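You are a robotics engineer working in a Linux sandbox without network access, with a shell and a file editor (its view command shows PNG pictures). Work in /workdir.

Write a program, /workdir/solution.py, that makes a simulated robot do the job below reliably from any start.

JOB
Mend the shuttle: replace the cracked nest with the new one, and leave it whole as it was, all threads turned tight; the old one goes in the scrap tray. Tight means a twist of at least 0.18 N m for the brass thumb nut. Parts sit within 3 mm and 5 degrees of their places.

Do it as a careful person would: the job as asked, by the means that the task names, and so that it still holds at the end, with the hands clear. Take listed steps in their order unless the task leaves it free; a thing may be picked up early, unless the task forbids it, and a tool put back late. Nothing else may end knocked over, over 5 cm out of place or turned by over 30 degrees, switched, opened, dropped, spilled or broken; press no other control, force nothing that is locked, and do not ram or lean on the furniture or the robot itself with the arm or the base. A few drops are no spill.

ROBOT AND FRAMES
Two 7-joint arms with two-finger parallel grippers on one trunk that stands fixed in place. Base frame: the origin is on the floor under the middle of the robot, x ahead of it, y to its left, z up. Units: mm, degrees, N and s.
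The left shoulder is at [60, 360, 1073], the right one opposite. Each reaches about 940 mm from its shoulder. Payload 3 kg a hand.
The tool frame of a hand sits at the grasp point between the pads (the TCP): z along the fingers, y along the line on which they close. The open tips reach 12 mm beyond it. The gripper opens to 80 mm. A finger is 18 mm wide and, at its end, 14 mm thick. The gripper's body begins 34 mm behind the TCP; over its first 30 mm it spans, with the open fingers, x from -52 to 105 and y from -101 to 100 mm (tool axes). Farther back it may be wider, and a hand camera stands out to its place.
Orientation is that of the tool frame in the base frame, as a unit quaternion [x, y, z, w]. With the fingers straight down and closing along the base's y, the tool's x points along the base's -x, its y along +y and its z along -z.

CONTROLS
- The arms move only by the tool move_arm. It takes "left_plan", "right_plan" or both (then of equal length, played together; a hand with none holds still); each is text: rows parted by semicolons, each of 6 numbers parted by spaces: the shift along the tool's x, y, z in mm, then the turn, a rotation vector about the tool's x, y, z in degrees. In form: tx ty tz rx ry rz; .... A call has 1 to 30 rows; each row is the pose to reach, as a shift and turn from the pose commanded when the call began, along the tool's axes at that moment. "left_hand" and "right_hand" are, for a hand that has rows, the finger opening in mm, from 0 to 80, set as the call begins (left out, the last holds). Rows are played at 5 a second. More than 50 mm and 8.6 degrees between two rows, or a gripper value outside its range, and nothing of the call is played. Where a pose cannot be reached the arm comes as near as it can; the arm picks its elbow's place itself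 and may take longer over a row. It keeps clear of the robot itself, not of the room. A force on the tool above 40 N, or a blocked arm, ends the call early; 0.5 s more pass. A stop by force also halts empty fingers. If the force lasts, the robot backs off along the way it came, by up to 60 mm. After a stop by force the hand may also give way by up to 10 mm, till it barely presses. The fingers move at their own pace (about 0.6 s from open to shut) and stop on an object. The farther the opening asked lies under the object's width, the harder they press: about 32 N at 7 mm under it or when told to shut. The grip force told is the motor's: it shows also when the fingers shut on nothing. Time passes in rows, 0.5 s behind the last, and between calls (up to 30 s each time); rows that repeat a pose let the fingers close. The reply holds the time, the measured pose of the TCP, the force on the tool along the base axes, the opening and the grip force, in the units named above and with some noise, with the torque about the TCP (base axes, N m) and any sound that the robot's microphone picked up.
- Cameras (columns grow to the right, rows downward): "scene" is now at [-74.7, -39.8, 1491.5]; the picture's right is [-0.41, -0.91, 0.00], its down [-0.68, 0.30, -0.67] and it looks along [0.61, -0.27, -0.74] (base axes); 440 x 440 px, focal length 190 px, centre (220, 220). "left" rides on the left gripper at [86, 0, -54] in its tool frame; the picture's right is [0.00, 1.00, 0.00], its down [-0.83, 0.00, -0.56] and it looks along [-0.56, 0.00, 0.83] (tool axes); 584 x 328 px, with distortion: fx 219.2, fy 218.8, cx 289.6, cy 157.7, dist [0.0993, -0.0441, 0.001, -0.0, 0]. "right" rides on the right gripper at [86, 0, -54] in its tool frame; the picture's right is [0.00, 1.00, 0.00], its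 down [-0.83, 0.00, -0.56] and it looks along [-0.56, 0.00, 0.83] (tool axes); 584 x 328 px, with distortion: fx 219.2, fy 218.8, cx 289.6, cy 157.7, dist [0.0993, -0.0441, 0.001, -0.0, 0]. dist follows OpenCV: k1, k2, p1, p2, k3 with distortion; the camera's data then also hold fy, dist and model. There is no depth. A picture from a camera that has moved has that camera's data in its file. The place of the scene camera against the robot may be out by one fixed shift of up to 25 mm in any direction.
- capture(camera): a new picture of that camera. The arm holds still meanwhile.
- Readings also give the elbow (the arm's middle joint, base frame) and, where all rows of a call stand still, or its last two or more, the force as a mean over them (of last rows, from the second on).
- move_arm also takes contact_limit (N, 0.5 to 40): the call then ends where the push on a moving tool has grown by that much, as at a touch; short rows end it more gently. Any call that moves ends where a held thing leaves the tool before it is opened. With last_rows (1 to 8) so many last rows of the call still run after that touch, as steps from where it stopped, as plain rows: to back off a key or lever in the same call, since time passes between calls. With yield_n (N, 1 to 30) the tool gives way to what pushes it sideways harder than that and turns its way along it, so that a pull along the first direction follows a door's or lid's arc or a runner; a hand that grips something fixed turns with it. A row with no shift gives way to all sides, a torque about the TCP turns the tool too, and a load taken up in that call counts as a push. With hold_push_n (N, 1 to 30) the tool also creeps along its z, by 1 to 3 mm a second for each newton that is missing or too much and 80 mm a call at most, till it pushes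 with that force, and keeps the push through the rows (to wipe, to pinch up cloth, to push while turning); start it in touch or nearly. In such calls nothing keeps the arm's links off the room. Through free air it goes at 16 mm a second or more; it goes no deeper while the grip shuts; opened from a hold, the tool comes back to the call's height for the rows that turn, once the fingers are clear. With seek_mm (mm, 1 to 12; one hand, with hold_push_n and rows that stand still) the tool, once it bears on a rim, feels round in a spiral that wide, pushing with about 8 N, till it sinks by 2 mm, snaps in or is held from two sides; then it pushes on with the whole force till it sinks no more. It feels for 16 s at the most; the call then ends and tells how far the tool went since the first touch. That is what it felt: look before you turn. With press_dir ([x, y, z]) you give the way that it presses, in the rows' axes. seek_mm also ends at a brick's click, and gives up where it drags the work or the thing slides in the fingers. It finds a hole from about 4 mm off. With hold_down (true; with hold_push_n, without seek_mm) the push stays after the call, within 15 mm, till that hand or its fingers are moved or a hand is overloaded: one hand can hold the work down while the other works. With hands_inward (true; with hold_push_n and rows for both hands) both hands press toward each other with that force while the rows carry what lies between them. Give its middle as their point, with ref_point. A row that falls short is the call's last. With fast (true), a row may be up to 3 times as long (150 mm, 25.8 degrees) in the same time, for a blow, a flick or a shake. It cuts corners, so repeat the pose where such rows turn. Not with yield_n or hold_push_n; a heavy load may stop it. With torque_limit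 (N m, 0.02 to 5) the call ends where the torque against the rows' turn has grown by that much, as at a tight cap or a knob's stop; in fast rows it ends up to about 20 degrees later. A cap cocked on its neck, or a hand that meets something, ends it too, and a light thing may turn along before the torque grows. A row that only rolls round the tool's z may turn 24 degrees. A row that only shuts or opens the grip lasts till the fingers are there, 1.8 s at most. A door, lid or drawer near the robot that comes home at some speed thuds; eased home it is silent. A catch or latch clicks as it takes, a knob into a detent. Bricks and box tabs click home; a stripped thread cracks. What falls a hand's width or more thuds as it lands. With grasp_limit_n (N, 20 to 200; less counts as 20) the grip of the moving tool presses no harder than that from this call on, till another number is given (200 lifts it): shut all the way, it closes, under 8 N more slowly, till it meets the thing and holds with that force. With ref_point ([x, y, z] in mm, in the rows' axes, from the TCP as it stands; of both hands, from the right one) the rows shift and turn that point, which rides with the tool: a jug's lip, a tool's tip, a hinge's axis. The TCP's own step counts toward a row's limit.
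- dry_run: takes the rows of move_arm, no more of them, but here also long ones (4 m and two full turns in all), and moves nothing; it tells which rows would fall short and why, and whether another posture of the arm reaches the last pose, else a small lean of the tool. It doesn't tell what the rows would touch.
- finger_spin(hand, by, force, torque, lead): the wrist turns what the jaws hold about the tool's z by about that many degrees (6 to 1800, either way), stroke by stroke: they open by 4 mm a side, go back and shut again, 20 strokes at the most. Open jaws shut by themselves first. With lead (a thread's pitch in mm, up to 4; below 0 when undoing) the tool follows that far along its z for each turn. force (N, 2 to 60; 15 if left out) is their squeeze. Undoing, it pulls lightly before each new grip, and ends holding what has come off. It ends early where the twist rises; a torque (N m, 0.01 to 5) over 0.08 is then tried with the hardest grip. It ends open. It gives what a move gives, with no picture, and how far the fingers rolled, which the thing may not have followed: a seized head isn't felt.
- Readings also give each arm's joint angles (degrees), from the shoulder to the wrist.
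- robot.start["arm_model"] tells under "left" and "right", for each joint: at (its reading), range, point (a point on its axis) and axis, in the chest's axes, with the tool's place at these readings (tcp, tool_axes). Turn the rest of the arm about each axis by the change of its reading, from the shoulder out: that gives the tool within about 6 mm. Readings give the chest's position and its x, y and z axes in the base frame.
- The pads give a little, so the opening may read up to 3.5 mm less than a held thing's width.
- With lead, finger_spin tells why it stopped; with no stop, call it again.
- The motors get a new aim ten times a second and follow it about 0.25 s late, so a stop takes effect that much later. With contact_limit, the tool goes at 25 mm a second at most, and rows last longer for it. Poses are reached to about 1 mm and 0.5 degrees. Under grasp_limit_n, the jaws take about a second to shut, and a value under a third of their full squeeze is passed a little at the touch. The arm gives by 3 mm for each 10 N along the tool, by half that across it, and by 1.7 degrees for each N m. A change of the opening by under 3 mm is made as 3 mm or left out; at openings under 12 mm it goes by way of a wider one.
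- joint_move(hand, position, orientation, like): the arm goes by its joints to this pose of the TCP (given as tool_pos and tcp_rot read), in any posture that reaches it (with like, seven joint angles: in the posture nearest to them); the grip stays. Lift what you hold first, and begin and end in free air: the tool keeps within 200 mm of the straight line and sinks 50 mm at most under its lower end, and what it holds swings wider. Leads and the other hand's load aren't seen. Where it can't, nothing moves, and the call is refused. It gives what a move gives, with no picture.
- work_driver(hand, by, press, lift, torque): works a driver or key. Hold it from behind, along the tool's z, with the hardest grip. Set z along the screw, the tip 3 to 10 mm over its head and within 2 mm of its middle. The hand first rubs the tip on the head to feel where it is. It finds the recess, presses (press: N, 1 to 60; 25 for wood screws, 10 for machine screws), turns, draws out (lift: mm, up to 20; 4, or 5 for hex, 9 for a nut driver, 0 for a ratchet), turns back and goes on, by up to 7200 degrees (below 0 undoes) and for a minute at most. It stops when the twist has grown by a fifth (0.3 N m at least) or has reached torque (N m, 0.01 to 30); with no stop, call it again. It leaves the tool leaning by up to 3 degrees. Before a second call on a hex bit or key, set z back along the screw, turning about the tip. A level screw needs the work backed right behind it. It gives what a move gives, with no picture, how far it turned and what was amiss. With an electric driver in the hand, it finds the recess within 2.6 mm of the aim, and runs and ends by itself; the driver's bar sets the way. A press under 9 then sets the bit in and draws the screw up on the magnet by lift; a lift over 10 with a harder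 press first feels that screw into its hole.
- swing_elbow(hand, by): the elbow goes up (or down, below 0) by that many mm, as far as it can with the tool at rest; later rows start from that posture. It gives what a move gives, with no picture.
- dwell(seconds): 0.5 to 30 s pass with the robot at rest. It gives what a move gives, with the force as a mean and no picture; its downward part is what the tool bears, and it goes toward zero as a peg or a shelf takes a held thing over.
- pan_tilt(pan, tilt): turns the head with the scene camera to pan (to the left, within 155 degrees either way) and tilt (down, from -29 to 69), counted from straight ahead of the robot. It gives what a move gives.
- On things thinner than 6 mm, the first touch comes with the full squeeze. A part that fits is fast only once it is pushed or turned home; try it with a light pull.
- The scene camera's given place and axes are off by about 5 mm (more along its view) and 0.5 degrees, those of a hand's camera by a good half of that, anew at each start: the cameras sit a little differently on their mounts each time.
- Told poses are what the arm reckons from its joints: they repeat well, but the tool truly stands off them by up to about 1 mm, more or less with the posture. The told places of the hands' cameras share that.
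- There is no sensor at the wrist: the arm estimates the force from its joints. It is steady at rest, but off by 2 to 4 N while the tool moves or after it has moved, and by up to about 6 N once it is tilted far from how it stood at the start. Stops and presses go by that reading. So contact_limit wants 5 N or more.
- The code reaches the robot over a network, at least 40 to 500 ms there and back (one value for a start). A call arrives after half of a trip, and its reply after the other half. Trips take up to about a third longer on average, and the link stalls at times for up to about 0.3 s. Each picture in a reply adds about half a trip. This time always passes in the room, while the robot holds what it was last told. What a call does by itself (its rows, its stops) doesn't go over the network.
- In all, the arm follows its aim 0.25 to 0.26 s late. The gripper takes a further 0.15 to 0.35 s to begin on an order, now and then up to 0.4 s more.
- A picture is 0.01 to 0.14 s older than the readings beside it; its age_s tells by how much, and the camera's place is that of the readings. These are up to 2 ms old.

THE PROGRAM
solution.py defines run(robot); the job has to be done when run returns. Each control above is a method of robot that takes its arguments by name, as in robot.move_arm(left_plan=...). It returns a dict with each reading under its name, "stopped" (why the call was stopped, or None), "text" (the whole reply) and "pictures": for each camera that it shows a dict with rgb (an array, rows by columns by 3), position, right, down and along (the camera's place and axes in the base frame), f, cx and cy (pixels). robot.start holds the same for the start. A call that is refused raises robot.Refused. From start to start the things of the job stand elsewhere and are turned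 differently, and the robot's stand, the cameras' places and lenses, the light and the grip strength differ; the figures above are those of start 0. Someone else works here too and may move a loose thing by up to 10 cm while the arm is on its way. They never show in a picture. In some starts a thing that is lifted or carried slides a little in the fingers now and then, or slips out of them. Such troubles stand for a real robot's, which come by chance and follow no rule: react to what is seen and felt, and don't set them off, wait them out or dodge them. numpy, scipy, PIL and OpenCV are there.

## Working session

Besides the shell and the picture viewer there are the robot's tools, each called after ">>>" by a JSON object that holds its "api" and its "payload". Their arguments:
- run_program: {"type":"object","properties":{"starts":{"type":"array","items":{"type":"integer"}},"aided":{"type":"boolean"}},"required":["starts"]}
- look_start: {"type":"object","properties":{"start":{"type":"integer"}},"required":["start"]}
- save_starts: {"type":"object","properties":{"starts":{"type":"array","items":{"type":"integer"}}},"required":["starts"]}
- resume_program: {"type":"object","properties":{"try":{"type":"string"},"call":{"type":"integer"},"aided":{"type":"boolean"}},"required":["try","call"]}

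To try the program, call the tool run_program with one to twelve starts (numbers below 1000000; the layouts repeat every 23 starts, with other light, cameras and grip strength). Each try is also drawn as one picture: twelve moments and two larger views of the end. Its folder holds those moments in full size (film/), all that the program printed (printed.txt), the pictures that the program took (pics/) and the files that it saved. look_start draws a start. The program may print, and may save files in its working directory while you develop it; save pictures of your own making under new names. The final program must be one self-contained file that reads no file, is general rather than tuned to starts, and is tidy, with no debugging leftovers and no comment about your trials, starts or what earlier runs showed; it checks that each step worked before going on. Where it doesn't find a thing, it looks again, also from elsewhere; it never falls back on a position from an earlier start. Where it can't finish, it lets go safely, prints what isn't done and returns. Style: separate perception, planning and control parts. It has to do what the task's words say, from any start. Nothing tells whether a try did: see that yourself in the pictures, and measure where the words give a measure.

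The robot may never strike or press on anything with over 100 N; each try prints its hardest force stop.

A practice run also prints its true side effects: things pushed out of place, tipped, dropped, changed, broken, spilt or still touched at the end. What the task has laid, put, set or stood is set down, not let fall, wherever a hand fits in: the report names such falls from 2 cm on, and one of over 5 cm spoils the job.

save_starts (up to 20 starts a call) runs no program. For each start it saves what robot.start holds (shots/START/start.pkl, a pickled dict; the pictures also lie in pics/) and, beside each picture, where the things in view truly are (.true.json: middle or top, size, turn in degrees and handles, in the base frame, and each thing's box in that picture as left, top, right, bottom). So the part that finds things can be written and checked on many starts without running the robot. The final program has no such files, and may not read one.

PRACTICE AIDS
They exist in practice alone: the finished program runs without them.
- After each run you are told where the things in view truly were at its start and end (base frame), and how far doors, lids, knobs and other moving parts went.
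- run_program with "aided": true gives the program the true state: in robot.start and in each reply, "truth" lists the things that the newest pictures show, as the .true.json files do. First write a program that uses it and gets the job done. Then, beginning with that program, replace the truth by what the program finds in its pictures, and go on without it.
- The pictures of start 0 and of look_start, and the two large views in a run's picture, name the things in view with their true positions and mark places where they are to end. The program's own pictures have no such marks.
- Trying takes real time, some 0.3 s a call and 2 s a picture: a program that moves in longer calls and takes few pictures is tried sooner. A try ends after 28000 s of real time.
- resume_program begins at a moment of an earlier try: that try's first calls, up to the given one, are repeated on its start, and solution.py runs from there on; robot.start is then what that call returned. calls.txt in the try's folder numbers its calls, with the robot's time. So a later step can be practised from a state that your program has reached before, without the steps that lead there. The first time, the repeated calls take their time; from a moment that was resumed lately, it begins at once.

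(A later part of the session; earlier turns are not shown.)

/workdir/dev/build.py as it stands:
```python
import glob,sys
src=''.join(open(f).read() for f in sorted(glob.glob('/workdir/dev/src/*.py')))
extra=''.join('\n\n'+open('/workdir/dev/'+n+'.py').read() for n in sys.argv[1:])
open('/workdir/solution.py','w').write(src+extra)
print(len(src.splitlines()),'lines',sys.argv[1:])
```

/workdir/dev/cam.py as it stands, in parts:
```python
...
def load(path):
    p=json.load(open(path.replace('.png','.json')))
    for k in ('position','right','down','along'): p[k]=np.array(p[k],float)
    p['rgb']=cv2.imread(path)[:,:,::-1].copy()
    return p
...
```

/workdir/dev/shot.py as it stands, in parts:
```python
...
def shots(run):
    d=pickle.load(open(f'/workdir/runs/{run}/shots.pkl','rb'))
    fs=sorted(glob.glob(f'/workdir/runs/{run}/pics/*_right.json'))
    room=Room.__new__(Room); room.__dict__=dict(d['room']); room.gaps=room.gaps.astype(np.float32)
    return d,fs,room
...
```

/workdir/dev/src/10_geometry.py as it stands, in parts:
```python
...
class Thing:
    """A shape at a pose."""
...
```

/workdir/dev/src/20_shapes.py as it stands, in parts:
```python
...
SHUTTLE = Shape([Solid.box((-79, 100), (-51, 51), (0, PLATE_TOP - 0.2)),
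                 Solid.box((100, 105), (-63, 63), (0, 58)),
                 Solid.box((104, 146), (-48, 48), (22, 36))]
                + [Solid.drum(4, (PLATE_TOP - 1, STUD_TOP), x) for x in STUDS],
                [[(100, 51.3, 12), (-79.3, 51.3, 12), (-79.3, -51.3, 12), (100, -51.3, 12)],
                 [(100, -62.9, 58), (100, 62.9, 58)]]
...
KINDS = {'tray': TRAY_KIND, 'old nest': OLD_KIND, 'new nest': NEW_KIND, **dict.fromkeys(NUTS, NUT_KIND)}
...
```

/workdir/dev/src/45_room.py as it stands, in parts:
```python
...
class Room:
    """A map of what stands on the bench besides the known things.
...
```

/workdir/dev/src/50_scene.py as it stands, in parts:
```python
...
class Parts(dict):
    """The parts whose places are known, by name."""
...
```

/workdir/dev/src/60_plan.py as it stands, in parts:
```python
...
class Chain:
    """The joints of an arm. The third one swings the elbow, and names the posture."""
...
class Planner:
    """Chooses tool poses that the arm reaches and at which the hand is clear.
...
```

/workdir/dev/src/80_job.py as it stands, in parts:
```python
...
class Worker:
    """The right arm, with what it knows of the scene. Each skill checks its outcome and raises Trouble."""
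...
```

```bash
cd /workdir && cat dev/src/70_arm.py; sed -n 1,330p dev/src/80_job.py
```

```text
# =============================================================================
# Control: one arm
# =============================================================================

class Arm:
    """Moves an arm through poses in the base frame; `aim` is the pose that it was last told to hold."""

    ROWS = 20

    def __init__(self, robot, side):
        self.robot, self.side, self.reply = robot, side, robot.start
        self.aim = self.pose
        self.camera_offsets = []

    def read(self, name):
        return np.array(self.reply[f'{self.side}_{name}'], float)

    @property
    def pose(self):
        return frame(self.read('tool_pos'), Rotation.from_quat(self.read('tcp_rot')).as_matrix().T)

    @property
    def yaw(self):
        return tool_angles(self.aim)[0]

    @property
    def width(self):
        return float(self.read('width'))

    def _call(self, control, **arguments):
        try:
            self.reply = getattr(self.robot, control)(**arguments)
        except self.robot.Refused as refusal:
            raise Trouble(f'{control} was refused: {refusal}') from refusal
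        return self.reply['stopped']

    def _send(self, rows, opening, limits):
        """Play rows in one call, and work out where that leaves the aim; gives why the call stopped, if it did."""
        arguments = {f'{self.side}_plan': '; '.join(' '.join(f'{value:.3f}' for value in row) for row in rows)}
        if opening is not None:
            arguments[f'{self.side}_hand'] = float(opening)
        told = self.aim @ nudge(rows[-1])
        stopped = self._call('move_arm', **arguments, **limits)
        miss = self._row(told, self.pose)
        if stopped or 'hold_push_n' in limits:
            self.aim = self.pose
            return stopped
        strayed = np.linalg.norm(miss[:3]) > 5 or np.linalg.norm(miss[3:]) > 4
        self.aim = self.pose if strayed or 'out of reach' in self.reply['text'] else told @ nudge(0.4 * miss)
        if strayed:
            raise Trouble('the arm fell short of its aim')
        return None

    @staticmethod
    def _row(start, pose):
        step = inverse(start) @ pose
        return np.r_[step[:3, 3], Rotation.from_matrix(step[:3, :3]).as_rotvec(degrees=True)]

    def play(self, poses, opening=None, **limits):
        """Move through the poses; gives why the arm stopped early, or None."""
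        for first in range(0, len(poses), self.ROWS):
            stopped = self._send([self._row(self.aim, pose) for pose in poses[first:first + self.ROWS]],
                                 None if first else opening, limits)
            if stopped:
                return stopped
        return None

    def roll(self, degrees, pace=24.0, lead=0.0, opening=None, **limits):
        """Roll about the tool's z, clockwise seen from behind, going forward by the lead for each turn."""
        count = max(1, int(np.ceil(abs(degrees) / pace)))
        angles = np.linspace(0, degrees, count + 1)[opening is None:]
        return self._send([np.array([0, 0, lead * angle / 360, 0, 0, angle]) for angle in angles], opening, limits)

    def set_fingers(self, opening):
        return self._send([np.zeros(6)], opening, {})

    def change_posture(self, joints):
        stopped = self._call('joint_move', hand=self.side, position=self.aim[:3, 3].tolist(), like=joints.tolist(),
                             orientation=Rotation.from_matrix(self.aim[:3, :3]).as_quat().tolist())
        if stopped:
            self.aim = self.pose
        return stopped

    def view(self, camera):
        picture = self.robot.capture(camera=self.side)['pictures'][self.side]
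        tool = frame(picture['position'], [picture[axis] for axis in ('right', 'down', 'along')]) @ inverse(CAMERA_SEAT)
        self.camera_offsets.append(self.pose[:3, 3] - tool[:3, 3])
        return View(picture, shift(*np.mean(self.camera_offsets, axis=0)) @ tool, self.width, camera)


# =============================================================================
# Control: looking, picking up and setting down
# =============================================================================

HOVER = 55.0

# Tool poses from the arm's shoulder that overlook the bench, and where the idle hand waits.
LOOKOUTS = [tool_pose((580, 190, -70)), tool_pose((580, -10, -70)), tool_pose((680, 90, -120), lean=10),
            tool_pose((520, 330, -40), 25), tool_pose((460, 40, 0), lean=10)]
WAITING = tool_pose((420, -60, -23))

# Places, counted from the shuttle, that are looked at in turn for a missing part.
SEARCH_ROUND = [(-60, 0), (-60, -160), (-40, 200), (100, -90), (100, 120)]


class Worker:
    """The right arm, with what it knows of the scene. Each skill checks its outcome and raises Trouble."""

    def __init__(self, robot):
        self.arm, self.chain = Arm(robot, 'right'), Chain(robot.start, 'right')
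        self.scene = Scene()
        self.planner = Planner(self.chain, self.scene)

    # ----- moving

    def checked(self, stopped, touch_expected=False):
        """Pass on why a call stopped, unless the held part is gone or the arm met something unforeseen."""
        name = self.scene.held
        if name and (self.arm.width < 8 or 'left the tool' in (stopped or '')):
            self.scene.lose(name, self.arm.pose[:3, 3])
            raise Trouble(f'the {name} slipped out of the fingers')
        if stopped and not touch_expected:
            raise Trouble(stopped)
        return stopped

    def move(self, poses, opening=None, **limits):
        self.checked(self.arm.play(poses, opening, **limits))

    def feel(self, poses, force):
        """Move till something bears with this force; gives whether it did."""
        return bool(self.checked(self.arm.play(poses, contact_limit=force), touch_expected=True))

    def travel(self, goal, opening=None, then=()):
        """Go to a pose by a clear route, in a posture that also suits the poses that follow."""
        self.loosen()
        corners = self.planner.route(self.arm.aim, goal, max(self.arm.width, opening or 0))
        if corners is None:
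            raise Trouble('there is no clear way for the hand')
        path = []
        for a, b in itertools.pairwise(corners):
            if not np.allclose(a, b):
                path += [a] + glide(a, b, 22 if self.scene.held else 45)
        if distance(self.arm.aim, corners[0]) > 2:
            self.move(glide(self.arm.aim, corners[0], 22))
        self.follow(path[1:] + [goal], opening, then)

    def follow(self, path, opening, then):
        """Go along a path, and swing the elbow wherever the rest of it calls for that."""
        arm, room = self.arm, self.scene.room
        while path:
            posture = self.chain.posture_for(arm.read('joint angles'), arm.aim, [*path, *then], room)
            if posture is not None:
                self.checked(arm.change_posture(posture))
            part = self.chain.clear_part(arm.read('joint angles'), path, room)
            if not part:
                raise Trouble('the arm would come too close to the wall')
            self.move(part, opening)
            path = path[len(part):]

    def line_up(self, tool, opening=None):
        """Bring the tool exactly to a pose close by."""
        for _ in range(4):
            self.move(glide(self.arm.aim, tool), opening)
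            if distance(self.arm.pose, tool) < 0.4 and angle_between(self.arm.pose, tool) < 0.5:
                return

    def rise(self, height):
        start = self.arm.pose
        self.move(glide(start, above(start, height)), contact_limit=15)

    def loosen(self):
        """Open the fingers a little if they press on something that is not to be carried."""
        if not self.scene.held and self.arm.read('grasp_force') > 5:
            self.checked(self.arm.set_fingers(min(self.arm.width + PLAY, OPEN)))

    def shut(self, width, tool=None):
        """Close the fingers, at a pose close by if one is given, on something of this width."""
        self.move([self.arm.aim if tool is None else tool] * 2, 0)
        for _ in range(3):
            if self.arm.read('grasp_force') < 12 or self.arm.width > width + 2:
                self.checked(self.arm.set_fingers(0))
        if not min(width, NUT_WIDTH) - 4 < self.arm.width < width + 2:
            raise Trouble(f'the fingers shut to {self.arm.width:.0f} mm, not on something of {width:.0f} mm')

    # ----- looking

    def glance(self):
        view = self.arm.view(self.scene.camera)
        self.scene.observe(view)
        return view

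    def look(self):
        """Take a picture; no part may go missing in it."""
        missing = set(self.scene.missing)
        view = self.glance()
        for name in self.scene.missing.keys() - missing:
            raise Trouble(f'the {name} is not where it was')
        return view

    def survey(self):
        """Find the shuttle from above the bench, then measure it and map the room from closer by."""
        scene, views, shuttle = self.scene, [], None
        for lookout in LOOKOUTS:
            self.move(glide(self.arm.aim, shift(*self.chain.shoulder) @ lookout), OPEN)
            views.append(self.arm.view(scene.camera))
            if len(views) == 2:
                seat_camera(views, scene.camera)
            if len(views) >= 3 and (shuttle := find_shuttle(views[-3:], AS_FOUND.values())) is not None:
                break
        else:
            raise Trouble('the shuttle cannot be found')
        for offset, yaw in (((0, 0, 130), 0), ((-20, 10, 150), 60)):
            self.move(glide(self.arm.aim, tool_pose(shuttle[:3, 3] + offset, yaw)))
            views.append(self.arm.view(scene.camera))
        scene.set_up(views, shuttle)
        while scene.missing:
            views.append(self.hunt(next(iter(scene.missing))))
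        scene.map_room(views)

    def hunt(self, name):
        """Look for a missing part, first where it was last seen and then all over the mat; gives the last view."""
        scene, examined = self.scene, []
        places = [(scene.missing[name], 150, 2)] + [(scene.shuttle.at + (x, y, 0), 200, 3) for x, y in SEARCH_ROUND]
        for place, height, sides in places:
            for tool in itertools.islice(self.planner.viewpoints(place, height), sides):
                self.travel(tool, None if scene.held else OPEN)
                view = self.glance()
                if name not in scene.missing:
                    return view
                search = scene.search(name, [view])
                hint, grade = best_of([search.anywhere(), search.anywhere(free=True)])
                if grade > POSSIBLE and sum(np.linalg.norm(hint.at - other) < 30 for other in examined) < 2:
                    examined.append(hint.at)
                    if self.examine(name, hint.at):
                        return view
        raise Trouble(f'the {name} cannot be found')

    def examine(self, name, place):
        """Look closely from several sides at what may be a missing part; gives whether it is."""
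        views = []
        for tool in itertools.islice(self.planner.viewpoints(place, 100 if name in NUTS else 130), 3):
            self.travel(tool)
            views.append(self.glance())
            if name not in self.scene.missing:
                return True
        return bool(views) and self.scene.identify(name, views, place)

    # ----- picking up

    def ways_to_bench(self, name):
        planner, near = self.planner, self.arm.aim
        return [planner.on_bench(name, near), planner.on_bench(name, near, upright=False), planner.anyhow(name, near)]

    def fetch(self, name, goals):
        """Get a part into the hand so that it can reach a goal, if need be by setting it down elsewhere first."""
        for _ in range(5):
            if not self.scene.held:
                self.pick_up(name, goals)
            if self.planner.release(name, self.scene.hold, self.arm.width, goals) is not None:
                return
            self.set_aside()
        raise Trouble(f'the {name} cannot be taken the right way')

    def pick_up(self, name, goals=None):
        scene = self.scene
        choices = ([goals] if goals else []) + self.ways_to_bench(name)
        for attempt in range(5):
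            grasp = next(filter(None, (self.planner.grasp(name, choice, self.arm.yaw) for choice in choices)), None)
            if grasp is None:
                self.push_free(name)
                continue
            hover = above(grasp.tool, HOVER)
            if attempt and distance(hover, self.arm.aim) < 15 and angle_between(hover, self.arm.aim) < 20:
                break
            self.travel(hover, grasp.opening, [grasp.tool])
            self.look()
        else:
            raise Trouble(f'the {name} does not stay in its place')

        expected = scene.parts[name].pose
        self.move(glide(self.arm.aim, hover), grasp.opening)
        if self.feel(glide(hover, grasp.tool), 8):
            self.planner.blocked.append(grasp.tool)
            raise Trouble(f'the hand met something on its way down to the {name}')
        self.look()
        if distance(scene.parts[name].pose, expected) > 4:
            raise Trouble(f'the {name} has moved')
        self.shut(grasp.width)
        scene.take(name, grasp.hold)
        self.rise(HOVER)
        self.look()

    def push_free(self, name):
        """Push a part that the fingers cannot get round to where there is more room, and find it there."""
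        push = self.planner.push(name)
        if push is None:
            self.scene.lose(name, self.scene.parts[name].at)
            raise Trouble(f'there seems to be no room to grasp the {name}')
        start, end = push
        self.travel(above(start, HOVER), 0, push)
        self.look()
        self.move(glide(self.arm.aim, start), contact_limit=8)
        self.scene.lose(name, (self.scene.parts[name].pose + end - start)[:3, 3])
        self.feel(glide(start, end), 15)
        self.move(glide(self.arm.aim, start, 4)[:1])
        self.rise(HOVER)
        self.hunt(name)

    # ----- setting down

    def carry_over(self, goals, height, then=lambda tool: [tool]):
        """Bring the held part over a goal and see how it sits in the fingers; gives the tool pose for letting go."""
        name = self.scene.held
        for attempt in range(5):
            tool = self.planner.release(name, self.scene.hold, self.arm.width, goals)
            if tool is None:
                raise Trouble(f'the {name} cannot be set down as it is held')
            hover = above(tool, height)
            if attempt and distance(hover, self.arm.aim) < 4 and angle_between(hover, self.arm.aim) < 4:
                return tool
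            self.travel(hover, then=then(tool))
            self.look()
        raise Trouble(f'the {name} does not stay still in the fingers')

    def touch_down(self, tool):
        """Lower the held part to about this pose till it bears; gives how far above the pose that was."""
        gentle = [above(tool, z) for z in np.arange(6, -17, -1.5) if tool[2, 3] + z < self.arm.aim[2, 3]]
        if not self.feel(glide(self.arm.aim, gentle[0]) + gentle[1:], 6):
            raise Trouble(f'nothing bears the {self.scene.held}')
        return self.arm.pose[2, 3] - tool[2, 3]

    def let_go(self, tool, mounted=False):
        self.scene.put(tool @ self.scene.hold, mounted)
        self.loosen()
        self.rise(HOVER)

    def set_down(self, goals, container=None):
        tool = self.carry_over(goals, 48)
        self.move(glide(self.arm.aim, above(tool, 48)))
        if self.touch_down(tool) > 10:
            if container:
                self.scene.lose(container, tool[:3, 3])
            raise Trouble(f'something is under the {self.scene.held}')
        self.let_go(tool)
        self.look()

    def set_aside(self):
        """Set the held part down on the mat, upright if the hold allows it."""
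        name = self.scene.held
        for goals in self.ways_to_bench(name):
            if self.planner.release(name, self.scene.hold, self.arm.width, goals) is not None:
                return self.set_down(goals)
        return self.lay_down()

    def lay_down(self):
        """Lower the held part straight down onto whatever is there, and let it go."""
        start, name = self.arm.aim, self.scene.held
        depth = start[2, 3] - self.scene.room.bench
        self.feel([above(start, -z) for z in np.arange(2, depth, 2)], 6)
        self.let_go(self.arm.pose)
        self.scene.lose(name, start[:3, 3])

    def back_off(self):
        """After trouble: let go of whatever is fast, and rise clear of the things on the bench."""
        scene, start = self.scene, self.arm.pose
        height = scene.room.bench + 80 - start[2, 3]
        if scene.held and height > 0 and self.feel([above(start, z) for z in np.arange(2, height + 2, 2)], 12):
            name = scene.held
            scene.put(self.arm.pose @ scene.hold, mounted=name in NUTS)
            if name not in NUTS or apart(scene.parts[name].pose, scene.seat(name)) > 5:
                scene.lose(name, start[:3, 3])
        self.loosen()
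        if not scene.held and height > 0:
            self.rise(height)


# =============================================================================
# Control: the job
# =============================================================================

TIGHT = 0.18    # N m
TRIES = 8


class Mending(Worker):
    """Takes the steps that the state of the scene calls for, so that one that fails is simply taken again."""

    def __init__(self, robot):
        super().__init__(robot)
        self.tight = set()
        self.inspected = False

    # ----- nuts

    def reach_nut(self, name, yaw, sweep):
        """Bring the open fingers round a nut on its stud; gives the place for the TCP."""
        def place():
            return self.scene.parts[name].at + [0, 0, RISE + 0.3]

        if np.linalg.norm(self.arm.aim[:3, 3] - place()) > 8:
            self.travel(tool_pose(place() + [0, 0, 40], yaw), NUT_WIDTH + PLAY + 5,
                        glide(tool_pose(place(), yaw), tool_pose(place(), yaw + sweep)))
            self.gauge(name, self.look())
            self.line_up(tool_pose(place() + [0, 0, 40], yaw))
            self.move([tool_pose(place(), yaw)], contact_limit=8)
        return place()

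    def gauge(self, name, view):
        """How far a part on the studs is above its seat, as a view shows it."""
        height = self.scene.gauge(name, view)
        if height is None:
            self.scene.lose(name, self.scene.seat(name)[:3, 3])
            raise Trouble(f'the {name} is not on the shuttle')
        return height

    def turn_nut(self, name, place, start, end, **manner):
        """Grip a nut anew at one yaw and turn it to another; `place` follows it. Gives whether it held back."""
        if abs(self.arm.yaw - start) > 2 or self.arm.read('grasp_force') > 5:
```

```bash
cd /workdir && sed -n 330,560p dev/src/80_job.py; python dev/build.py debug
```

```text
        if abs(self.arm.yaw - start) > 2 or self.arm.read('grasp_force') > 5:
            self.checked(self.arm.roll(self.arm.yaw - start, opening=NUT_WIDTH + PLAY))
        self.shut(NUT_WIDTH, tool_pose(place, start))
        self.centre(place)
        stopped = self.checked(self.arm.roll(start - end, lead=PITCH, **manner), 'torque_limit' in manner)
        self.centre(place)
        place[2] = self.scene.screw(name, start - self.arm.yaw) + RISE + 0.3
        return bool(stopped)

    def centre(self, place):
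        """The jaws pull the hand onto the nut's axis along the line on which they close."""
        closing = self.arm.pose[:2, 1]
        place[:2] += closing * ((self.arm.pose[:2, 3] - place[:2]) @ closing)

    @staticmethod
    def strokes(sweep):
        """More strokes of this many degrees than the whole thread needs."""
        return int((THREAD + 3) / PITCH * 360 / sweep)

    def comes_free(self):
        """Pull lightly at the held nut."""
        start = self.arm.pose
        fast = self.feel([above(start, z) for z in range(1, 9)], 6)
        if fast:
            self.move([start])
        return not fast

    def unscrew(self, name):
        scene = self.scene
        low, high = self.planner.stroke(name)
        place = self.reach_nut(name, low, high - low)
        for _ in range(self.strokes(high - low)):
            self.turn_nut(name, place, low, high)
            nut = scene.parts[name].pose
            if nut[2, 3] - scene.seat(name)[2, 3] > THREAD - 1.5:
                scene.take(name, shift(z=RISE) @ turn('y', 180))
                if self.comes_free():
                    self.rise(10)
                    self.look()
                    return self.set_aside()
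                scene.put(nut, mounted=True)
        raise Trouble(f'the {name} does not come off')

    def park(self, name):
        if not self.scene.held:
            self.pick_up(name)
        self.set_aside()

    def start_thread(self, name):
        scene, goals = self.scene, self.planner.on_thread(name)
        low, high = self.planner.stroke(name)

        def stroke(tool):
            return [spun(tool, -angle, (tool @ scene.hold)[:3, 3]) for angle in range(8, high - low + 1, 8)]

        self.fetch(name, goals)
        for attempt in range(3):
            tool = self.carry_over(goals, 12, stroke)
            self.line_up(above(tool, 10))
            self.touch_down(tool)
            if attempt:
                self.seek()
            self.move(stroke(self.arm.aim), hold_push_n=5)
            if not self.comes_free():
                scene.put(above(scene.seat(name), THREAD), mounted=True)
                scene.screw(name, high - low)
                return
        raise Trouble(f'the {name} does not take the thread')

    def seek(self):
        """Feel round for the studs' holes."""
        self.checked(self.arm.play([self.arm.aim] * 2, hold_push_n=8, seek_mm=4), touch_expected=True)

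    def tighten(self, name):
        scene = self.scene
        low, high = self.planner.stroke(name)
        place = self.reach_nut(name, high, low - high)
        for _ in range(self.strokes(high - low)):
            held_back = self.turn_nut(name, place, high, low, torque_limit=0.3)
            down = scene.parts[name].at[2] - scene.seat(name)[2, 3] < 0.1
            if (held_back or down) and self.nip_up(name, place, low, high):
                break
        else:
            raise Trouble(f'the {name} does not get tight')
        self.loosen()
        self.rise(45)
        if self.gauge(name, self.glance()) > 2:
            raise Trouble(f'the {name} is tight but not down on the nest')
        self.tight.add(name)

    def nip_up(self, name, place, low, high):
        """Turn a nut on till the pads slide on it, then try it slowly; gives whether it twice bore the twist asked."""
        start = min(high, (low + high) / 2 + 48)
        for _ in range(2):
            self.turn_nut(name, place, start, max(low, start - 96), torque_limit=3 * TIGHT)
            if not self.turn_nut(name, place, start, start - 12, pace=1.5, torque_limit=1.15 * TIGHT):
                return False
        return True

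    # ----- nests

    def scrap(self, name):
        self.fetch(name, self.planner.in_tray)
        self.set_down(self.planner.in_tray, container='tray')
        if not self.scene.in_tray(name):
            raise Trouble(f'the {name} is not in the tray')

    def fit(self, name):
        self.fetch(name, self.planner.on_studs)
        for height in (26, 8):
            tool = self.carry_over(self.planner.on_studs, STUD_TOP - PLATE_TOP + height)
        self.line_up(above(tool, STUD_TOP - PLATE_TOP + 6))
        if self.touch_down(tool) > 2.5:
            self.seek()
            if self.touch_down(above(self.arm.aim, tool[2, 3] - self.arm.aim[2, 3])) > 2.5:
                raise Trouble(f'the {name} does not go down over the studs')
        self.let_go(tool, mounted=True)
        if self.gauge(name, self.glance()) > 2:
            self.scene.lose(name, tool[:3, 3])
            raise Trouble(f'the {name} is not down on the plate')

    # ----- the whole

    def inspect(self, _):
        """A last look at the tray and at the shuttle."""
        for place, height in ((self.scene.parts['tray'].at, 150), (self.scene.seat('new nest')[:3, 3], 120)):
            for tool in itertools.islice(self.planner.viewpoints(place, height), 1):
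                self.travel(tool, OPEN)
            view = self.look()
        for name in ('new nest', *NUTS):
            if self.gauge(name, view) > 2:
                self.tight.discard(name)
        self.inspected = True

    def due_steps(self):
        """The steps that can be taken now, each with the part that it is about, the most pressing first."""
        scene = self.scene
        nuts = sorted((nut for nut in NUTS if nut not in scene.missing), key=lambda nut: nut != scene.held)
        yield from ((self.hunt, name) for name in scene.missing)
        if 'new nest' not in scene.mounted:
            for nut in nuts:
                if nut in scene.mounted:
                    yield self.unscrew, nut
                elif nut == scene.held or scene.in_the_way(nut):
                    yield self.park, nut
            if scene.mounted & set(NUTS):
                return
        if not scene.in_tray('old nest') and not {'old nest', 'tray'} & set(scene.missing):
            yield self.scrap, 'old nest'
        if 'new nest' in scene.mounted:
            yield from ((self.tighten if nut in scene.mounted else self.start_thread, nut)
                        for nut in sorted(nuts, key=lambda nut: nut not in scene.mounted) if nut not in self.tight)
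        elif 'old nest' not in scene.mounted and 'new nest' not in scene.missing:
            yield self.fit, 'new nest'
        if not self.inspected and not self.undone():
            yield self.inspect, None

    def work(self):
        """Take the due steps; one that keeps failing waits till another one has worked."""
        self.survey()
        failures = collections.Counter()
        for _ in range(100):
            steps = [due for due in self.due_steps() if failures[due] < TRIES]
            if not steps:
                return
            (step, name), reply = steps[0], self.arm.reply
            try:
                regrip = failures[step, name] in range(2, TRIES, 2)
                if self.scene.held and step != self.hunt and (self.scene.held != name or regrip):
                    self.set_aside()
                step(name)
                if step != self.hunt:
                    failures.clear()
            except Trouble as trouble:
                print(f'Trouble: {trouble}')
                idle = self.arm.reply is reply and not self.scene.held
                failures[step, name] += TRIES // 2 if idle or step == self.hunt else 1
                with contextlib.suppress(Trouble):
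                    self.back_off()

    def withdraw(self):
        """Set down what is still held, and take the hand away."""
        if self.scene.room:
            for put_away in (self.set_aside, self.set_aside, self.lay_down):
                with contextlib.suppress(Trouble):
                    self.back_off()
                    if self.scene.held:
                        put_away()
            self.travel(shift(*self.chain.shoulder) @ LOOKOUTS[0], OPEN)

    def undone(self):
        done = {'the old nest is not in the scrap tray': self.scene.in_tray('old nest'),
                'the new nest is not on the shuttle': 'new nest' in self.scene.mounted,
                **{f'the {nut} is not tight on the new nest': nut in self.tight for nut in NUTS}}
        return [text for text, is_done in done.items() if not is_done]


def clear_left_arm(robot):
    arm = Arm(robot, 'left')
    arm.play(glide(arm.aim, shift(*Chain(robot.start, 'left').shoulder) @ WAITING))


def run(robot):
    job = Mending(robot)
    for stage in (functools.partial(clear_left_arm, robot), job.work, job.withdraw):
        try:
            stage()
        except Exception as trouble:    # whatever went wrong, the hand still has to let go and withdraw
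            print(f'Stopped: {trouble}')
    undone = job.undone()
    print('Not done: ' + '; '.join(undone) if undone else 'The shuttle is mended.')
2027 lines ['debug']
```

```bash
cd /workdir && cat dev/debug.py dev/shot.py dev/inject.py; cat dev/lg.sh; ls runs/033_start107; sed -n 118,130p runs/033_start107/calls.txt | cut -c1-200
```

```text
# ---------------------------------------------------------------- practice logging (not part of the final program)
import pickle as _pickle, time as _time, traceback as _tb, builtins as _b
_LOG, _SHOTS, _NOW = [], [], {'t': 0.0, 'n': 0, 'truth': None}
np.set_printoptions(precision=1, suppress=True, linewidth=250)
def _log(*a): _LOG.append('%6.1f #%d ' % (_NOW['t'], _NOW['n']) + ' '.join(map(str, a)))
def print(*a):
    if str(a[0]).startswith('Stopped'): _log(_tb.format_exc())
    _log('PRINT', *a); _b.print('%.0fs #%d' % (_NOW['t'], _NOW['n']), *[str(x)[:170] for x in a])
def _p(pose): return '%s %s' % (pose[:3, 3], tool_angles(pose))
def _t(pose): return '%s h%.1f t%.1f' % (pose[:3, 3], heading(pose[:, 0]), tilt_of(pose))
class _Robot:
    def __init__(s, r): s._r, s.start, s.Refused = r, r.start, r.Refused
    def __getattr__(s, name):
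        def call(**kw):
            try: rep = getattr(s._r, name)(**kw)
            except s.Refused as e:
                _log('REFUSED', name, e); raise
            _NOW['n'] += 1; _NOW['t'] = rep.get('time', _NOW['t'])
            if rep.get('truth'): _NOW['truth'] = rep['truth']
            if name != 'capture':
                k = {a: (b.count(';') + 1 if a.endswith('plan') else b) for a, b in kw.items() if a not in ('position', 'orientation', 'like', 'hand')}
                skip = ('left_', 'right_', 'chest', 'head pan', 'time', 'right joints', 'left joints')
                extra = ' | '.join(l for l in rep['text'].split('\n') if not l.startswith(skip))
                P = frame(rep['right_tool_pos'], Rotation.from_quat(rep['right_tcp_rot']).as_matrix().T)
                _log('  ', name[:5], ' '.join('%s=%s' % (a.replace('right_', ''), round(b, 2)) for a, b in k.items()), '->', _p(P), 'w', rep['right_width'], 'g', rep['right_grasp_force'],
                     'F', rep['right_contact_force'], 'Tz', rep['right_torque'][2], 'j3,4', rep['right_joint angles'][2:4], 'ey', rep['right_elbow'][1], extra[:160])
            return rep
        return call
def _wrap(cls, name, show=None, before=False):
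    f = getattr(cls, name)
    def g(self, *a, **k):
        if before: _log(name.upper(), *[x for x in a if isinstance(x, (str, int, float))])
        t0 = _time.process_time(); r = f(self, *a, **k)
        if show: _log('   .', name, show(self, r, *a), '(%.1fs)' % (_time.process_time() - t0))
        return r
    g.__name__ = name
    setattr(cls, name, g)
def _sight(self, r, *a): return '%s %.2f %s' % (self.kind.colour, r.grade, r.thing and _t(r.thing.pose))
for _n in ('survey', 'hunt', 'examine', 'pick_up', 'push_free', 'set_down', 'set_aside', 'lay_down', 'back_off'): _wrap(Worker, _n, before=True)
for _n in ('unscrew', 'park', 'start_thread', 'tighten', 'nip_up', 'scrap', 'fit', 'inspect', 'withdraw', 'seek'): _wrap(Mending, _n, before=True)
_wrap(Worker, 'touch_down', lambda s, r, *a: '%.1f' % r)
_wrap(Scene, 'gauge', lambda s, r, *a: '%s %s' % (a[0], r if r is None else round(r, 1)))
_wrap(Scene, 'identify', lambda s, r, *a: '%s %s' % (a[0], r and _t(s.parts[a[0]].pose)))
_wrap(Planner, 'grasp', lambda s, r, *a: r and '%s %s off %s op %d' % (a[0], _p(r.tool), r.hold[:3, 3], r.opening))
_wrap(Search, 'anywhere', _sight)
_wrap(Search, 'in_hand', lambda s, r, *a: '%.2f %s axis %s' % (r.grade, (inverse(s.views[-1].tool) @ r.thing.pose)[:3, 3], (inverse(s.views[-1].tool) @ r.thing.pose)[:3, 2] * 57.3))
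_GR = []
_refine, _anywhere = Search.refine, Search.anywhere
def _refine2(self, pose, free=False):
    r = _refine(self, pose, free)
    if not getattr(self, 'inner', False): _GR.append('%s %.2f' % (self.kind.colour, r.grade))
    return r
def _anywhere2(self, *a, **k):
    self.inner = True
    try: return _anywhere(self, *a, **k)
    finally: self.inner = False
Search.refine, Search.anywhere = _refine2, _anywhere2
_fit_shuttle = fit_shuttle
def fit_shuttle(views, pose, *a, **k):
    r = _fit_shuttle(views, pose, *a, **k)
    if len(views) == 1: _GR.append('shuttle %.2f %s' % (r[1], _t(r[0])))
    return r
def _snap(s, view):
    _SHOTS.append(dict(n=_NOW['n'], tool=view.tool, opening=view.opening, error=s.camera.error, cast=s.camera.cast, shuttle=s.shuttle.pose,
                       parts={n: t.pose for n, t in s.parts.items()}, mounted=set(s.mounted), held=s.held, hold=s.hold, missing=dict(s.missing)))
    out = ', '.join(_GR); _GR.clear()
    if _NOW['truth']:
        names = {'tray': 'scrap tray', 'old nest': 'cracked nest', 'new nest': 'new nest'}
        est = {n: t.pose for n, t in s.parts.items()}
        if s.held: est[s.held] = view.tool @ s.hold
        for n, pose in est.items():
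            c = carry(pose, [0, 0, 20 if n == 'tray' else -3 if n in NUTS else 0])
            tr = [np.array(t['centre']) for t in _NOW['truth'] if t['name'] == names.get(n, 'brass thumb nut') and 'centre' in t]
            if tr:
                e = min((c - t for t in tr), key=np.linalg.norm)
                if np.abs(e).max() > 1.3 and (n not in NUTS or len(tr) == 2 or np.abs(e).max() < 30): out += ' ERR %s %s' % (n, e)
    return out
_wrap(Scene, 'observe', lambda s, r, view: _snap(s, view))
_wrap(Scene, 'set_up', lambda s, r, views, _: _snap(s, views[-1]) + ' ' + _t(s.shuttle.pose) + ' ' + str({n: _t(t.pose) for n, t in s.parts.items()}))
_init = Mending.__init__
def _init2(self, robot): _init(self, robot); _NOW['job'] = self
Mending.__init__ = _init2
_run = run
def run(robot):
    try: _run(_Robot(robot))
    except Exception:
        _b.print(_tb.format_exc()); _log(_tb.format_exc())
    finally:
        open('log.txt', 'w').write('\n'.join(_LOG) + '\n')
        room = _NOW['job'].scene.room
        room = room and {k: (v.astype(np.float16) if k == 'gaps' else v) for k, v in room.__dict__.items() if k != 'grid'}
        _pickle.dump(dict(shots=_SHOTS, room=room, start={k: v for k, v in robot.start.items() if k != 'pictures'}), open('shots.pkl', 'wb'))
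exec(open('/workdir/dev/load.py').read())
import json
def shots(run):
    d=pickle.load(open(f'/workdir/runs/{run}/shots.pkl','rb'))
    fs=sorted(glob.glob(f'/workdir/runs/{run}/pics/*_right.json'))
    room=Room.__new__(Room); room.__dict__=dict(d['room']); room.gaps=room.gaps.astype(np.float32)
    return d,fs,room
_C={}
def shot(run,n,before=False):
    """scene (after or before picture n) and its view"""
    if run not in _C: _C[run]=shots(run)
    d,fs,room=_C[run]
    k=[s['n'] for s in d['shots']].index(n); s=d['shots'][k]; q=d['shots'][k-1] if before else s
    best=None
    eye=(s['tool']@CAMERA_SEAT)
    cands=[(np.linalg.norm(np.array(json.load(open(f))['position'])-eye[:3,3]),f) for f in fs]
    near=[f for e,f in cands if e<1.0]
    f=near[0] if len(near)==1 else fs[len(fs)-len(d['shots'])+k] if fs[len(fs)-len(d['shots'])+k] in near else min(cands)[1]
    j=json.load(open(f)); j['rgb']=cv2.imread(f[:-5]+'.png')[:,:,::-1]
    sc=Scene(); sc.camera.error,sc.camera.cast=s['error'],s['cast']; sc.room=room
    sc.shuttle=Thing(SHUTTLE,q['shuttle']); sc.parts={m:Thing(KINDS[m].shape,p) for m,p in q['parts'].items()}
    sc.mounted,sc.held,sc.hold,sc.missing=set(q['mounted']),q['held'],q['hold'],dict(q['missing'])
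    return sc,View(j,s['tool'],s['opening'],sc.camera)
def planner(run,sc):
    d,_,room=_C[run]
    if not hasattr(room,'grid'):
        room.grid=room.origin + room.CELL * np.moveaxis(np.indices((115, 160, 56)), 0, -1)
    return Planner(Chain(d['start'],'right'),sc)
def show(run,ns,out='tmp/m0.png',cols=2,S=2,scale=.7):
    ims=[]
    for n in ns:
        sc,v=shot(run,n); th=list(sc.parts.values())+([Thing(KINDS[sc.held].shape,v.tool@sc.hold)] if sc.held else [])
        ims.append(draw(v,th,S=S))
    mont(ims,out,cols=cols,scale=scale,rot=False)
# ---------------------------------------------------------------- practice only: let go of parts in mid-carry
_WANT = {'old nest': 1, 'new nest': 1, 'first nut': 1, 'second nut': 1}
_RNG = {}
_move = Worker.move
def _move2(self, poses, opening=None, **limits):
    name = self.scene.held
    if 'r' not in _RNG: _RNG['r'] = np.random.default_rng(int(self.arm.robot.start['pictures']['scene']['rgb'].sum()) % 100003 if 'pictures' in self.arm.robot.start else 0)
    rng = _RNG['r']
    if name and _WANT.get(name) and not limits and len(poses) >= 5 and distance(poses[0], poses[-1]) > 70 and (name not in NUTS or rng.random() < 0.6):
        _WANT[name] -= 1
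        k = int(rng.integers(1, len(poses) - 1))
        _move(self, poses[:k], opening)
        _log('INJECT', name, k, len(poses), self.arm.pose[:3, 3])
        self.arm.play(poses[k:k + 1] * 2, self.arm.width + 25)
        self.arm.play([above(self.arm.aim, 25)])
        self.arm.set_fingers(0); self.arm.set_fingers(0)
        self.checked('the held thing left the tool')
    return _move(self, poses, opening, **limits)
Worker.move = _move2
#!/bin/bash
# usage: lg.sh run from to [width]
awk -v a=$2 -v b=$3 '{n=substr($2,2)+0} n>=a && n<=b' /workdir/runs/$1/log.txt | sed -E 's/ +/ /g; s/j3,4 \[[^]]*\] ey [-0-9.]+//; s/\([0-9.]+s\)//; s/stopped in row ([0-9]+) \(right hand\):/STOP r\1/; s/; the commanded.*//; s/ERR tray \[[^]]*\]//; s/move_ plan=/m/' | cut -c1-${4:-190}
calls.txt
film
film.png
log.txt
pics
printed.txt
shots.pkl
solution.py
118 263.0 s move_arm
119 267.2 s move_arm
120 268.8 s move_arm
121 271.9 s move_arm
122 272.2 s capture
123 274.8 s move_arm
124 277.5 s move_arm
125 277.9 s capture
126 309.2 s move_arm
127 310.4 s move_arm
128 313.2 s move_arm
129 313.6 s capture
130 345.0 s move_arm
```

```bash
cd /workdir && cat dev/src/50_scene.py dev/src/45_room.py
```

```text
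# =============================================================================
# Perception: keeping track of the parts
# =============================================================================

class Parts(dict):
    """The parts whose places are known, by name."""

    def __missing__(self, name):
        raise Trouble(f'the {name} is not where it was')


class Scene:
    """Where the shuttle and the parts are, kept up to date from the pictures."""

    def __init__(self):
        self.camera = Camera()
        self.shuttle = self.room = None
        self.parts = Parts()
        self.missing = {}               # the other parts, each with the place at which to begin looking
        self.mounted = set()            # the parts that sit on the studs
        self.held = self.hold = None    # the part in the hand, and its pose in the tool's frame

    def things(self, *without):
        return [self.shuttle] + [thing for name, thing in self.parts.items() if name not in without]

    def seat(self, name):
        return self.shuttle.pose @ SEATS[name]

    def search(self, name, views):
        return Search(KINDS[name], views, self.things(name), self.room)

    def set_up(self, views, shuttle):
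        """Make a first map from some views and the shuttle's rough pose."""
        pose, _ = fit_shuttle_and_camera(views, shuttle, AS_FOUND.values(), self.camera)
        self.shuttle = Thing(SHUTTLE, pose)
        self.parts = Parts({name: thing.moved(pose) for name, thing in AS_FOUND.items()})
        self.mounted = set(self.parts)
        self.missing = {name: self.shuttle.at for name in KINDS if name not in self.parts}
        self.map_room(views)
        for view in views:
            self.follow_loose(view)

    def map_room(self, views):
        self.room = Room(views, self.things(), self.shuttle.at)

    def observe(self, view):
        """Take in a new picture."""
        if self.held:
            thing, grade = self.search(self.held, [view]).in_hand(view.tool @ self.hold)
            if grade > LIKELY:
                self.hold = inverse(view.tool) @ thing.pose
            view.cover.append(Thing(thing.shape, view.tool @ self.hold))
        self.follow_shuttle(view)
        self.follow_loose(view)

    def follow_shuttle(self, view):
        """From close by, fit the shuttle anew; this also takes out the arm's own error there."""
        if apart(view.tool, self.shuttle.pose) > 60 or distance(view.tool, self.shuttle.pose) > 140:
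            return
        back = inverse(self.shuttle.pose)
        pose, share = fit_shuttle([view], self.shuttle.pose, [self.parts[name].moved(back) for name in self.mounted],
                                  [thing for name, thing in self.parts.items() if name not in self.mounted])
        if share > POSSIBLE:
            self.shuttle = Thing(SHUTTLE, pose)
            self.parts.update({name: self.parts[name].moved(pose @ back) for name in self.mounted})

    def follow_loose(self, view):
        """Check each loose part where it is thought to be, and look for the missing ones."""
        for name in KINDS:
            if name in self.mounted or name == self.held:
                continue
            search, known = self.search(name, [view]), self.parts.get(name)
            in_sight = search.visible(known, view)[1] if known else 0.0
            if known and (in_sight < 0.35 or distance(known.pose, view.eye()) > 450):
                continue
            telling = known and (in_sight > 0.6 or name == 'tray') and apart(known.pose, view.eye()) < 200
            sighting = search.refine(known.pose) if known else best_of([])
            if sighting.grade < SURE:
                other = search.anywhere()
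                overturned = known and other.grade > sighting.grade + 0.1 and apart(other.thing.pose, known.pose) < 20
                if other.grade >= SURE and (overturned or tilt_of(other.thing.pose) < 5):
                    sighting = other
            if sighting.grade > LIKELY:
                self.found(name, sighting.thing)
            elif telling and sighting.grade < POSSIBLE:
                self.lose(name, known.at)

    def gauge(self, name, view):
        """How far a mounted part is above its seat; None if the view does not show it on the studs."""
        search, seat = self.search(name, [view]), self.seat(name)
        thing, grade = best_of(search.settle(above(seat, z), np.eye(6)[:3], [0.3, 0.3, 3]) for z in (0, 3, 6))
        if grade < POSSIBLE:
            return None
        height = thing.at[2] - seat[2, 3]
        self.parts[name] = Thing(thing.shape, above(seat, height if height > 1.5 else 0))
        return height

    def screw(self, name, degrees):
        """A nut on its stud was turned clockwise; gives the height at which that leaves it."""
        seat = self.seat(name)
        height = np.clip(self.parts[name].at[2] - seat[2, 3] - PITCH * degrees / 360, 0, THREAD + 1)
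        self.parts[name] = Thing(NUT, above(seat, height))
        return self.parts[name].at[2]

    def identify(self, name, views, place):
        """Find out from views of several sides how a part lies near a place; False if it is not there."""
        search = self.search(name, views)
        lying = search.anywhere(near=place)
        if lying.grade < SURE:
            leaning = search.anywhere(free=True, near=place)
            if name in NUTS and POSSIBLE < leaning.grade < SURE:
                leaning = search.any_way_round(leaning.thing)
            lying = leaning if leaning.grade > lying.grade + 0.03 else lying
        if lying.grade > LIKELY:
            self.found(name, lying.thing)
        return lying.grade > LIKELY

    def found(self, name, thing):
        self.parts[name] = thing
        self.missing.pop(name, None)

    def lose(self, name, place):
        self.parts.pop(name, None)
        self.mounted.discard(name)
        self.missing[name] = np.r_[place[:2], self.room.bench]
        if name == self.held:
            self.held = None

    def take(self, name, hold):
        del self.parts[name]
        self.mounted.discard(name)
        self.held, self.hold = name, hold

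    def put(self, pose, mounted=False):
        """The held part is let go at this pose."""
        name, self.held = self.held, None
        self.parts[name] = Thing(KINDS[name].shape, pose).settled()
        if mounted:
            self.mounted.add(name)

    def in_tray(self, name):
        if name not in self.parts or 'tray' not in self.parts:
            return False
        part = self.parts[name].moved(inverse(self.parts['tray'].pose))
        corners = carry(part.pose, part.shape.corners)
        return bool((np.abs(corners[:, :2]) < TRAY_INSIDE + 4).all()) and part.highest() < TRAY_FLOOR + NEST_WIDTH + 3

    def in_the_way(self, nut):
        """Whether a loose nut lies on something else or close to a nest."""
        part = self.parts[nut]
        nests = [thing for thing in self.parts.values() if thing.shape is NEST]
        return part.lowest() > self.room.bench + 3 or any(nest.gap(part.at) < 30 for nest in nests)


# =============================================================================
# Perception: the free room over the bench
# =============================================================================

def mat_mask(view, things):
    """The large patches of bare mat in a view."""
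    mat = view.colours['mat'] & ~view.outline(things + view.cover, 1)
    mat = cv2.morphologyEx(mat.astype(np.uint8), cv2.MORPH_OPEN, np.ones((3, 3), np.uint8))
    _, labels, stats, _ = cv2.connectedComponentsWithStats(mat)
    areas = np.r_[0, stats[1:, cv2.CC_STAT_AREA]]
    return (areas > max(0.03 * areas.max(), 300))[labels]


class Room:
    """A map of what stands on the bench besides the known things.

    Wherever a view shows the mat, nothing is in the way of that ray. What stands
    behind the mat is taken to lean back no less than the instruction card, a wall
    rises at the mat's right edge, and all else that was not seen counts as taken.
    """

    CELL, CARD_SLOPE = 6.0, 2.75

    def __init__(self, views, things, centre):
        self.bench = centre[2]
        self.origin = centre - [330, 480, 0]
        self.grid = self.origin + self.CELL * np.moveaxis(np.indices((115, 160, 56)), 0, -1)
        self.wall = self._find_wall(views, things, centre)
        heights = self._carve(views, things)
        bare = ndimage.binary_closing(heights == 0, iterations=2)
        self.to_bare = ndimage.distance_transform_edt(~bare, self.CELL)
        self.to_bare[[0, -1], :] = self.to_bare[:, [0, -1]] = np.inf
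        self.to_clutter = ndimage.distance_transform_edt(bare & (heights == 0), self.CELL)

        x = self.grid[:, :, 0, 0]
        first, last = np.where(bare, x, np.inf).min(0), np.where(bare, x, -np.inf).max(0)
        heights = np.where(x > last, np.minimum(heights, self.CARD_SLOPE * (x - last)), heights)
        front = np.percentile(first[np.isfinite(first)], 50)
        heights[bare | (x < front + self.CELL) | (self.wall_gap(self.grid[:, :, 0]) < MAT_RIM + 2 * self.CELL)] = 0
        self.heights = heights
        taken = self.grid[..., 2] - self.bench + self.CELL <= heights[..., None]
        self.gaps = (ndimage.distance_transform_edt(~taken, self.CELL) - self.CELL).astype(np.float32)

    def _find_wall(self, views, things, centre):
        """The wall's plane, from the longest edge of the mat's outline that faces right."""
        rim = np.vstack([view.onto_level(np.argwhere(mat_mask(view, things))[:, ::-1], self.bench) for view in views])
        rim = rim[np.abs(rim - centre).max(1) < 480, :2]
        hull = ConvexHull(rim)
        lengths = np.linalg.norm(np.diff(rim[hull.simplices], axis=1)[:, 0], axis=1)
        edge = hull.equations[np.argmax(lengths * (hull.equations[:, 1] < -0.8))]
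        return np.r_[-edge[:2], 0, MAT_RIM - edge[2]]

    def _carve(self, views, things):
        """For each cell, the height from which the views show it to be free."""
        points = self.grid.reshape(-1, 3)
        free, hidden, foreign = np.zeros((3, len(points)), bool)
        for view in views:
            pixels = view.project(points)
            mat = mat_mask(view, things)
            known = view.outline(things, 3) | view.outline(things, 14) & view.colours['blue']
            free |= view.look_up(mat, pixels)
            hidden |= view.look_up(known, pixels)
            foreign |= view.look_up(view.framed & ~mat & ~known & ~view.outline(view.cover, 4), pixels)
        free = (free | hidden & ~foreign).reshape(self.grid.shape[:3])
        return np.where(free.any(2), self.CELL * free.argmax(2), np.inf)

    def _read(self, table, points):
        cells = np.round((points - self.origin)[..., :table.ndim] / self.CELL).astype(int)
        return table[tuple(np.moveaxis(cells.clip(0, np.array(table.shape) - 1), -1, 0))]

    def wall_gap(self, points):
        return points @ self.wall[:3] + self.wall[3]

    def gap(self, points):
        """Distance of the points from the wall and from what stands on the bench."""
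        return np.minimum(self._read(self.gaps, points), self.wall_gap(points))

    def bears(self, thing):
        """Whether a thing is over the mat, unlike a print on the card or the floor beyond the bench."""
        return np.median(self._read(self.to_bare, carry(thing.pose, thing.shape.corners))) < 20

    def bare_radius(self, points):
        """How far the mat is bare round the points, known things aside."""
        return self._read(self.to_clutter, points)
```

```bash
cd /workdir && cat > dev/resume.py <<'E'
# ---------------------------------------------------------------- practice only: take up the state of an earlier try
def _survey(self):
    d = _pickle.load(open('/workdir/runs/033_start107/shots.pkl', 'rb'))
    q = [s for s in d['shots'] if s['n'] <= 125][-1]
    sc = self.scene
    room = Room.__new__(Room); room.__dict__ = dict(d['room']); room.gaps = room.gaps.astype(np.float32)
    room.grid = room.origin + room.CELL * np.moveaxis(np.indices((115, 160, 56)), 0, -1)
    sc.camera.error, sc.camera.cast, sc.room = q['error'], q['cast'], room
    sc.shuttle = Thing(SHUTTLE, q['shuttle']); sc.parts = Parts({m: Thing(KINDS[m].shape, p) for m, p in q['parts'].items()})
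    sc.mounted, sc.held, sc.hold, sc.missing = set(q['mounted']), q['held'], q['hold'], dict(q['missing'])
    self.chain = Chain(d['start'], 'right'); self.planner = Planner(self.chain, sc)
Worker.survey = _survey
def clear_left_arm(robot): pass
E
dev/lg.sh 033_start107 110 135 200; python dev/build.py debug resume
```

```text
 248.7 #110 m2 contact_limit=8 -> [ 769.8 -244.3 746.3] [89.9 -0.2 0.1] w 56.8 g 0.2 F [-1.2, 1.3, 0.7] Tz 0.03  
 248.7 #111 . observe shuttle 0.72 [ 769.9 -244.6 720. ] h89.9 t0.0, green 0.90, brass 0.90, brass 0.92 
 251.2 #112 m2 hand=0.0 -> [ 769.4 -243.7 746.4] [89.9 0.2 0.1] w 39.8 g 29.5 F [0.3, -0.1, 0.0] Tz 0.03  
 254.3 #113 m2 contact_limit=15 -> [ 769.8 -244.2 801.2] [89.9 0.2 0.1] w 39.8 g 29.9 F [-0.7, -1.4, -3.7] Tz 0.03  
 254.3 #114 . in_hand 0.90 [ 0.5 -0.1 2.6] axis [ 0.7 -0. -57.3] 
 254.3 #114 . observe shuttle 0.83 [ 769.8 -244.6 719.8] h90.1 t0.0, green 0.93, brass 0.92, brass 0.95 
 254.3 #114 SET_DOWN
 256.7 #115 m1 -> [ 769.5 -244. 818.8] [89.9 0.2 0.1] w 39.8 g 30.2 F [0.0, -0.4, -2.8] Tz 0.0  
 260.7 #116 m14 -> [731.5 -27.6 786.2] [37.7 0.6 0. ] w 39.8 g 29.5 F [-1.1, -0.3, -1.4] Tz 0.02  
 260.7 #117 . in_hand 0.92 [ 0.8 -0.1 2.9] axis [ 0.1 -0.2 -57.3] 
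 260.7 #117 . observe orange 0.93 
 263.0 #118 m1 -> [731.2 -28.7 786.3] [38.2 0.1 0.4] w 39.8 g 30.2 F [-0.2, 1.7, -2.7] Tz 0.05  
 267.2 #119 m16 contact_limit=6 -> [731.9 -28.3 738.6] [38.2 0.3 0. ] w 39.8 g 30.0 F [-3.4, 0.7, -1.3] Tz -0.02  STOP r9 the force on the tool changed by as much as was asked
 267.2 #119 . touch_down -0.3 
 268.8 #120 m1 hand=51.8 -> [731.9 -28.3 738.6] [38.2 0.3 0. ] w 51.8 g 0.1 F [-3.2, 0.8, -1.9] Tz -0.01  
 271.9 #121 m2 contact_limit=15 -> [731.5 -27.8 793.6] [38.2 0.1 -0. ] w 51.8 g 0.0 F [0.2, -0.3, -1.8] Tz 0.02  
 271.9 #122 . observe orange 0.91, olive 0.92 
 271.9 #122 FIT new nest
 271.9 #122 PICK_UP new nest
 271.9 #122 . grasp new nest [ 868.9 -225.2 738. ] [ 54.2 -20. 0. ] off [-9.2 0. 9.7] op 56 
 274.8 #123 m1 -> [731.2 -28.2 803.4] [38.2 0.3 0. ] w 51.8 g 0.0 F [0.1, -0.9, -2.9] Tz -0.06  
 277.5 #124 m9 hand=56.0 -> [ 868.4 -225.5 793.6] [ 54.3 -20. 0.2] w 55.8 g 0.1 F [-0.2, 0.5, -1.6] Tz -0.11  
 277.5 #125 . observe green 0.87 ERR new nest [ 0.8 1.3 -0. ] 
 277.5 #125 . grasp None 
 277.5 #125 . grasp None 
 277.5 #125 . grasp None 
 277.5 #125 . grasp None 
 277.5 #125 PUSH_FREE new nest
 277.5 #125 PRINT Trouble: there seems to be no room to grasp the new nest
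 277.5 #125 BACK_OFF
 309.2 #126 m1 contact_limit=15 -> [ 868.4 -225.4 799.9] [ 54.1 -20. 0.1] w 55.8 g 0.0 F [-2.5, 0.4, -2.0] Tz -0.13  
 309.2 #126 HUNT new nest
 310.4 #127 m1 -> [ 868.3 -225.4 807.7] [ 54.1 -20.1 0.1] w 55.8 g 0.0 F [-1.3, 1.4, -2.9] Tz -0.14  
 313.2 #128 m9 hand=80.0 -> [ 823.3 -150.4 869.9] [ -0.3 -15.1 -0.3] w 79.8 g 0.1 F [-0.9, -1.4, -0.6] Tz 0.07  
 313.2 #129 . anywhere green 0.94 [ 934.9 -151.3 732. ] h37.7 t0.0 
 313.2 #129 . observe 
 313.2 #129 FIT new nest
 313.2 #129 PICK_UP new nest
 313.2 #129 . grasp None 
 313.2 #129 . grasp None 
 313.2 #129 . grasp None 
 313.2 #129 . grasp None 
 313.2 #129 PUSH_FREE new nest
 313.2 #129 PRINT Trouble: there seems to be no room to grasp the new nest
 313.2 #129 BACK_OFF
 313.2 #129 HUNT new nest
 345.0 #130 m2 hand=80.0 -> [ 823.3 -152.2 869.8] [ -0.1 -15.1 -0.3] w 79.8 g 0.2 F [-0.8, -0.3, -4.1] Tz -0.08  
 345.0 #131 . anywhere green 0.93 [ 934.5 -151.1 732. ] h37.7 t0.0 
 345.0 #131 . observe 
 345.0 #131 FIT new nest
 345.0 #131 PICK_UP new nest
 345.0 #131 . grasp None 
 345.0 #131 . grasp None 
 345.0 #131 . grasp None 
 345.0 #131 . grasp None 
 345.0 #131 PUSH_FREE new nest
 345.0 #131 PRINT Trouble: there seems to be no room to grasp the new nest
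 345.0 #131 BACK_OFF
 345.0 #131 HUNT new nest
 376.9 #132 m2 hand=80.0 -> [ 823.3 -151. 870.1] [ 0. -15.2 0.4] w 79.8 g 0.1 F [0.6, 0.8, -1.5] Tz -0.04  
 376.9 #133 . anywhere green 0.94 [ 934.6 -151.2 732. ] h37.7 t0.0 
 376.9 #133 . observe 
 376.9 #133 WITHDRAW
 376.9 #133 BACK_OFF
 376.9 #133 BACK_OFF
 376.9 #133 BACK_OFF
 382.6 #134 m7 hand=80.0 -> [ 640.2 -170.4 1003. ] [ 0. 0.1 -0. ] w 79.8 g 0.0 F [-1.8, 0.0, -1.4] Tz 0.0  
 382.6 #134 PRINT Not done: the new nest is not on the shuttle; the first nut is not tight on the new nest; the second nut is not tight on the new nest
2027 lines ['debug', 'resume']
```

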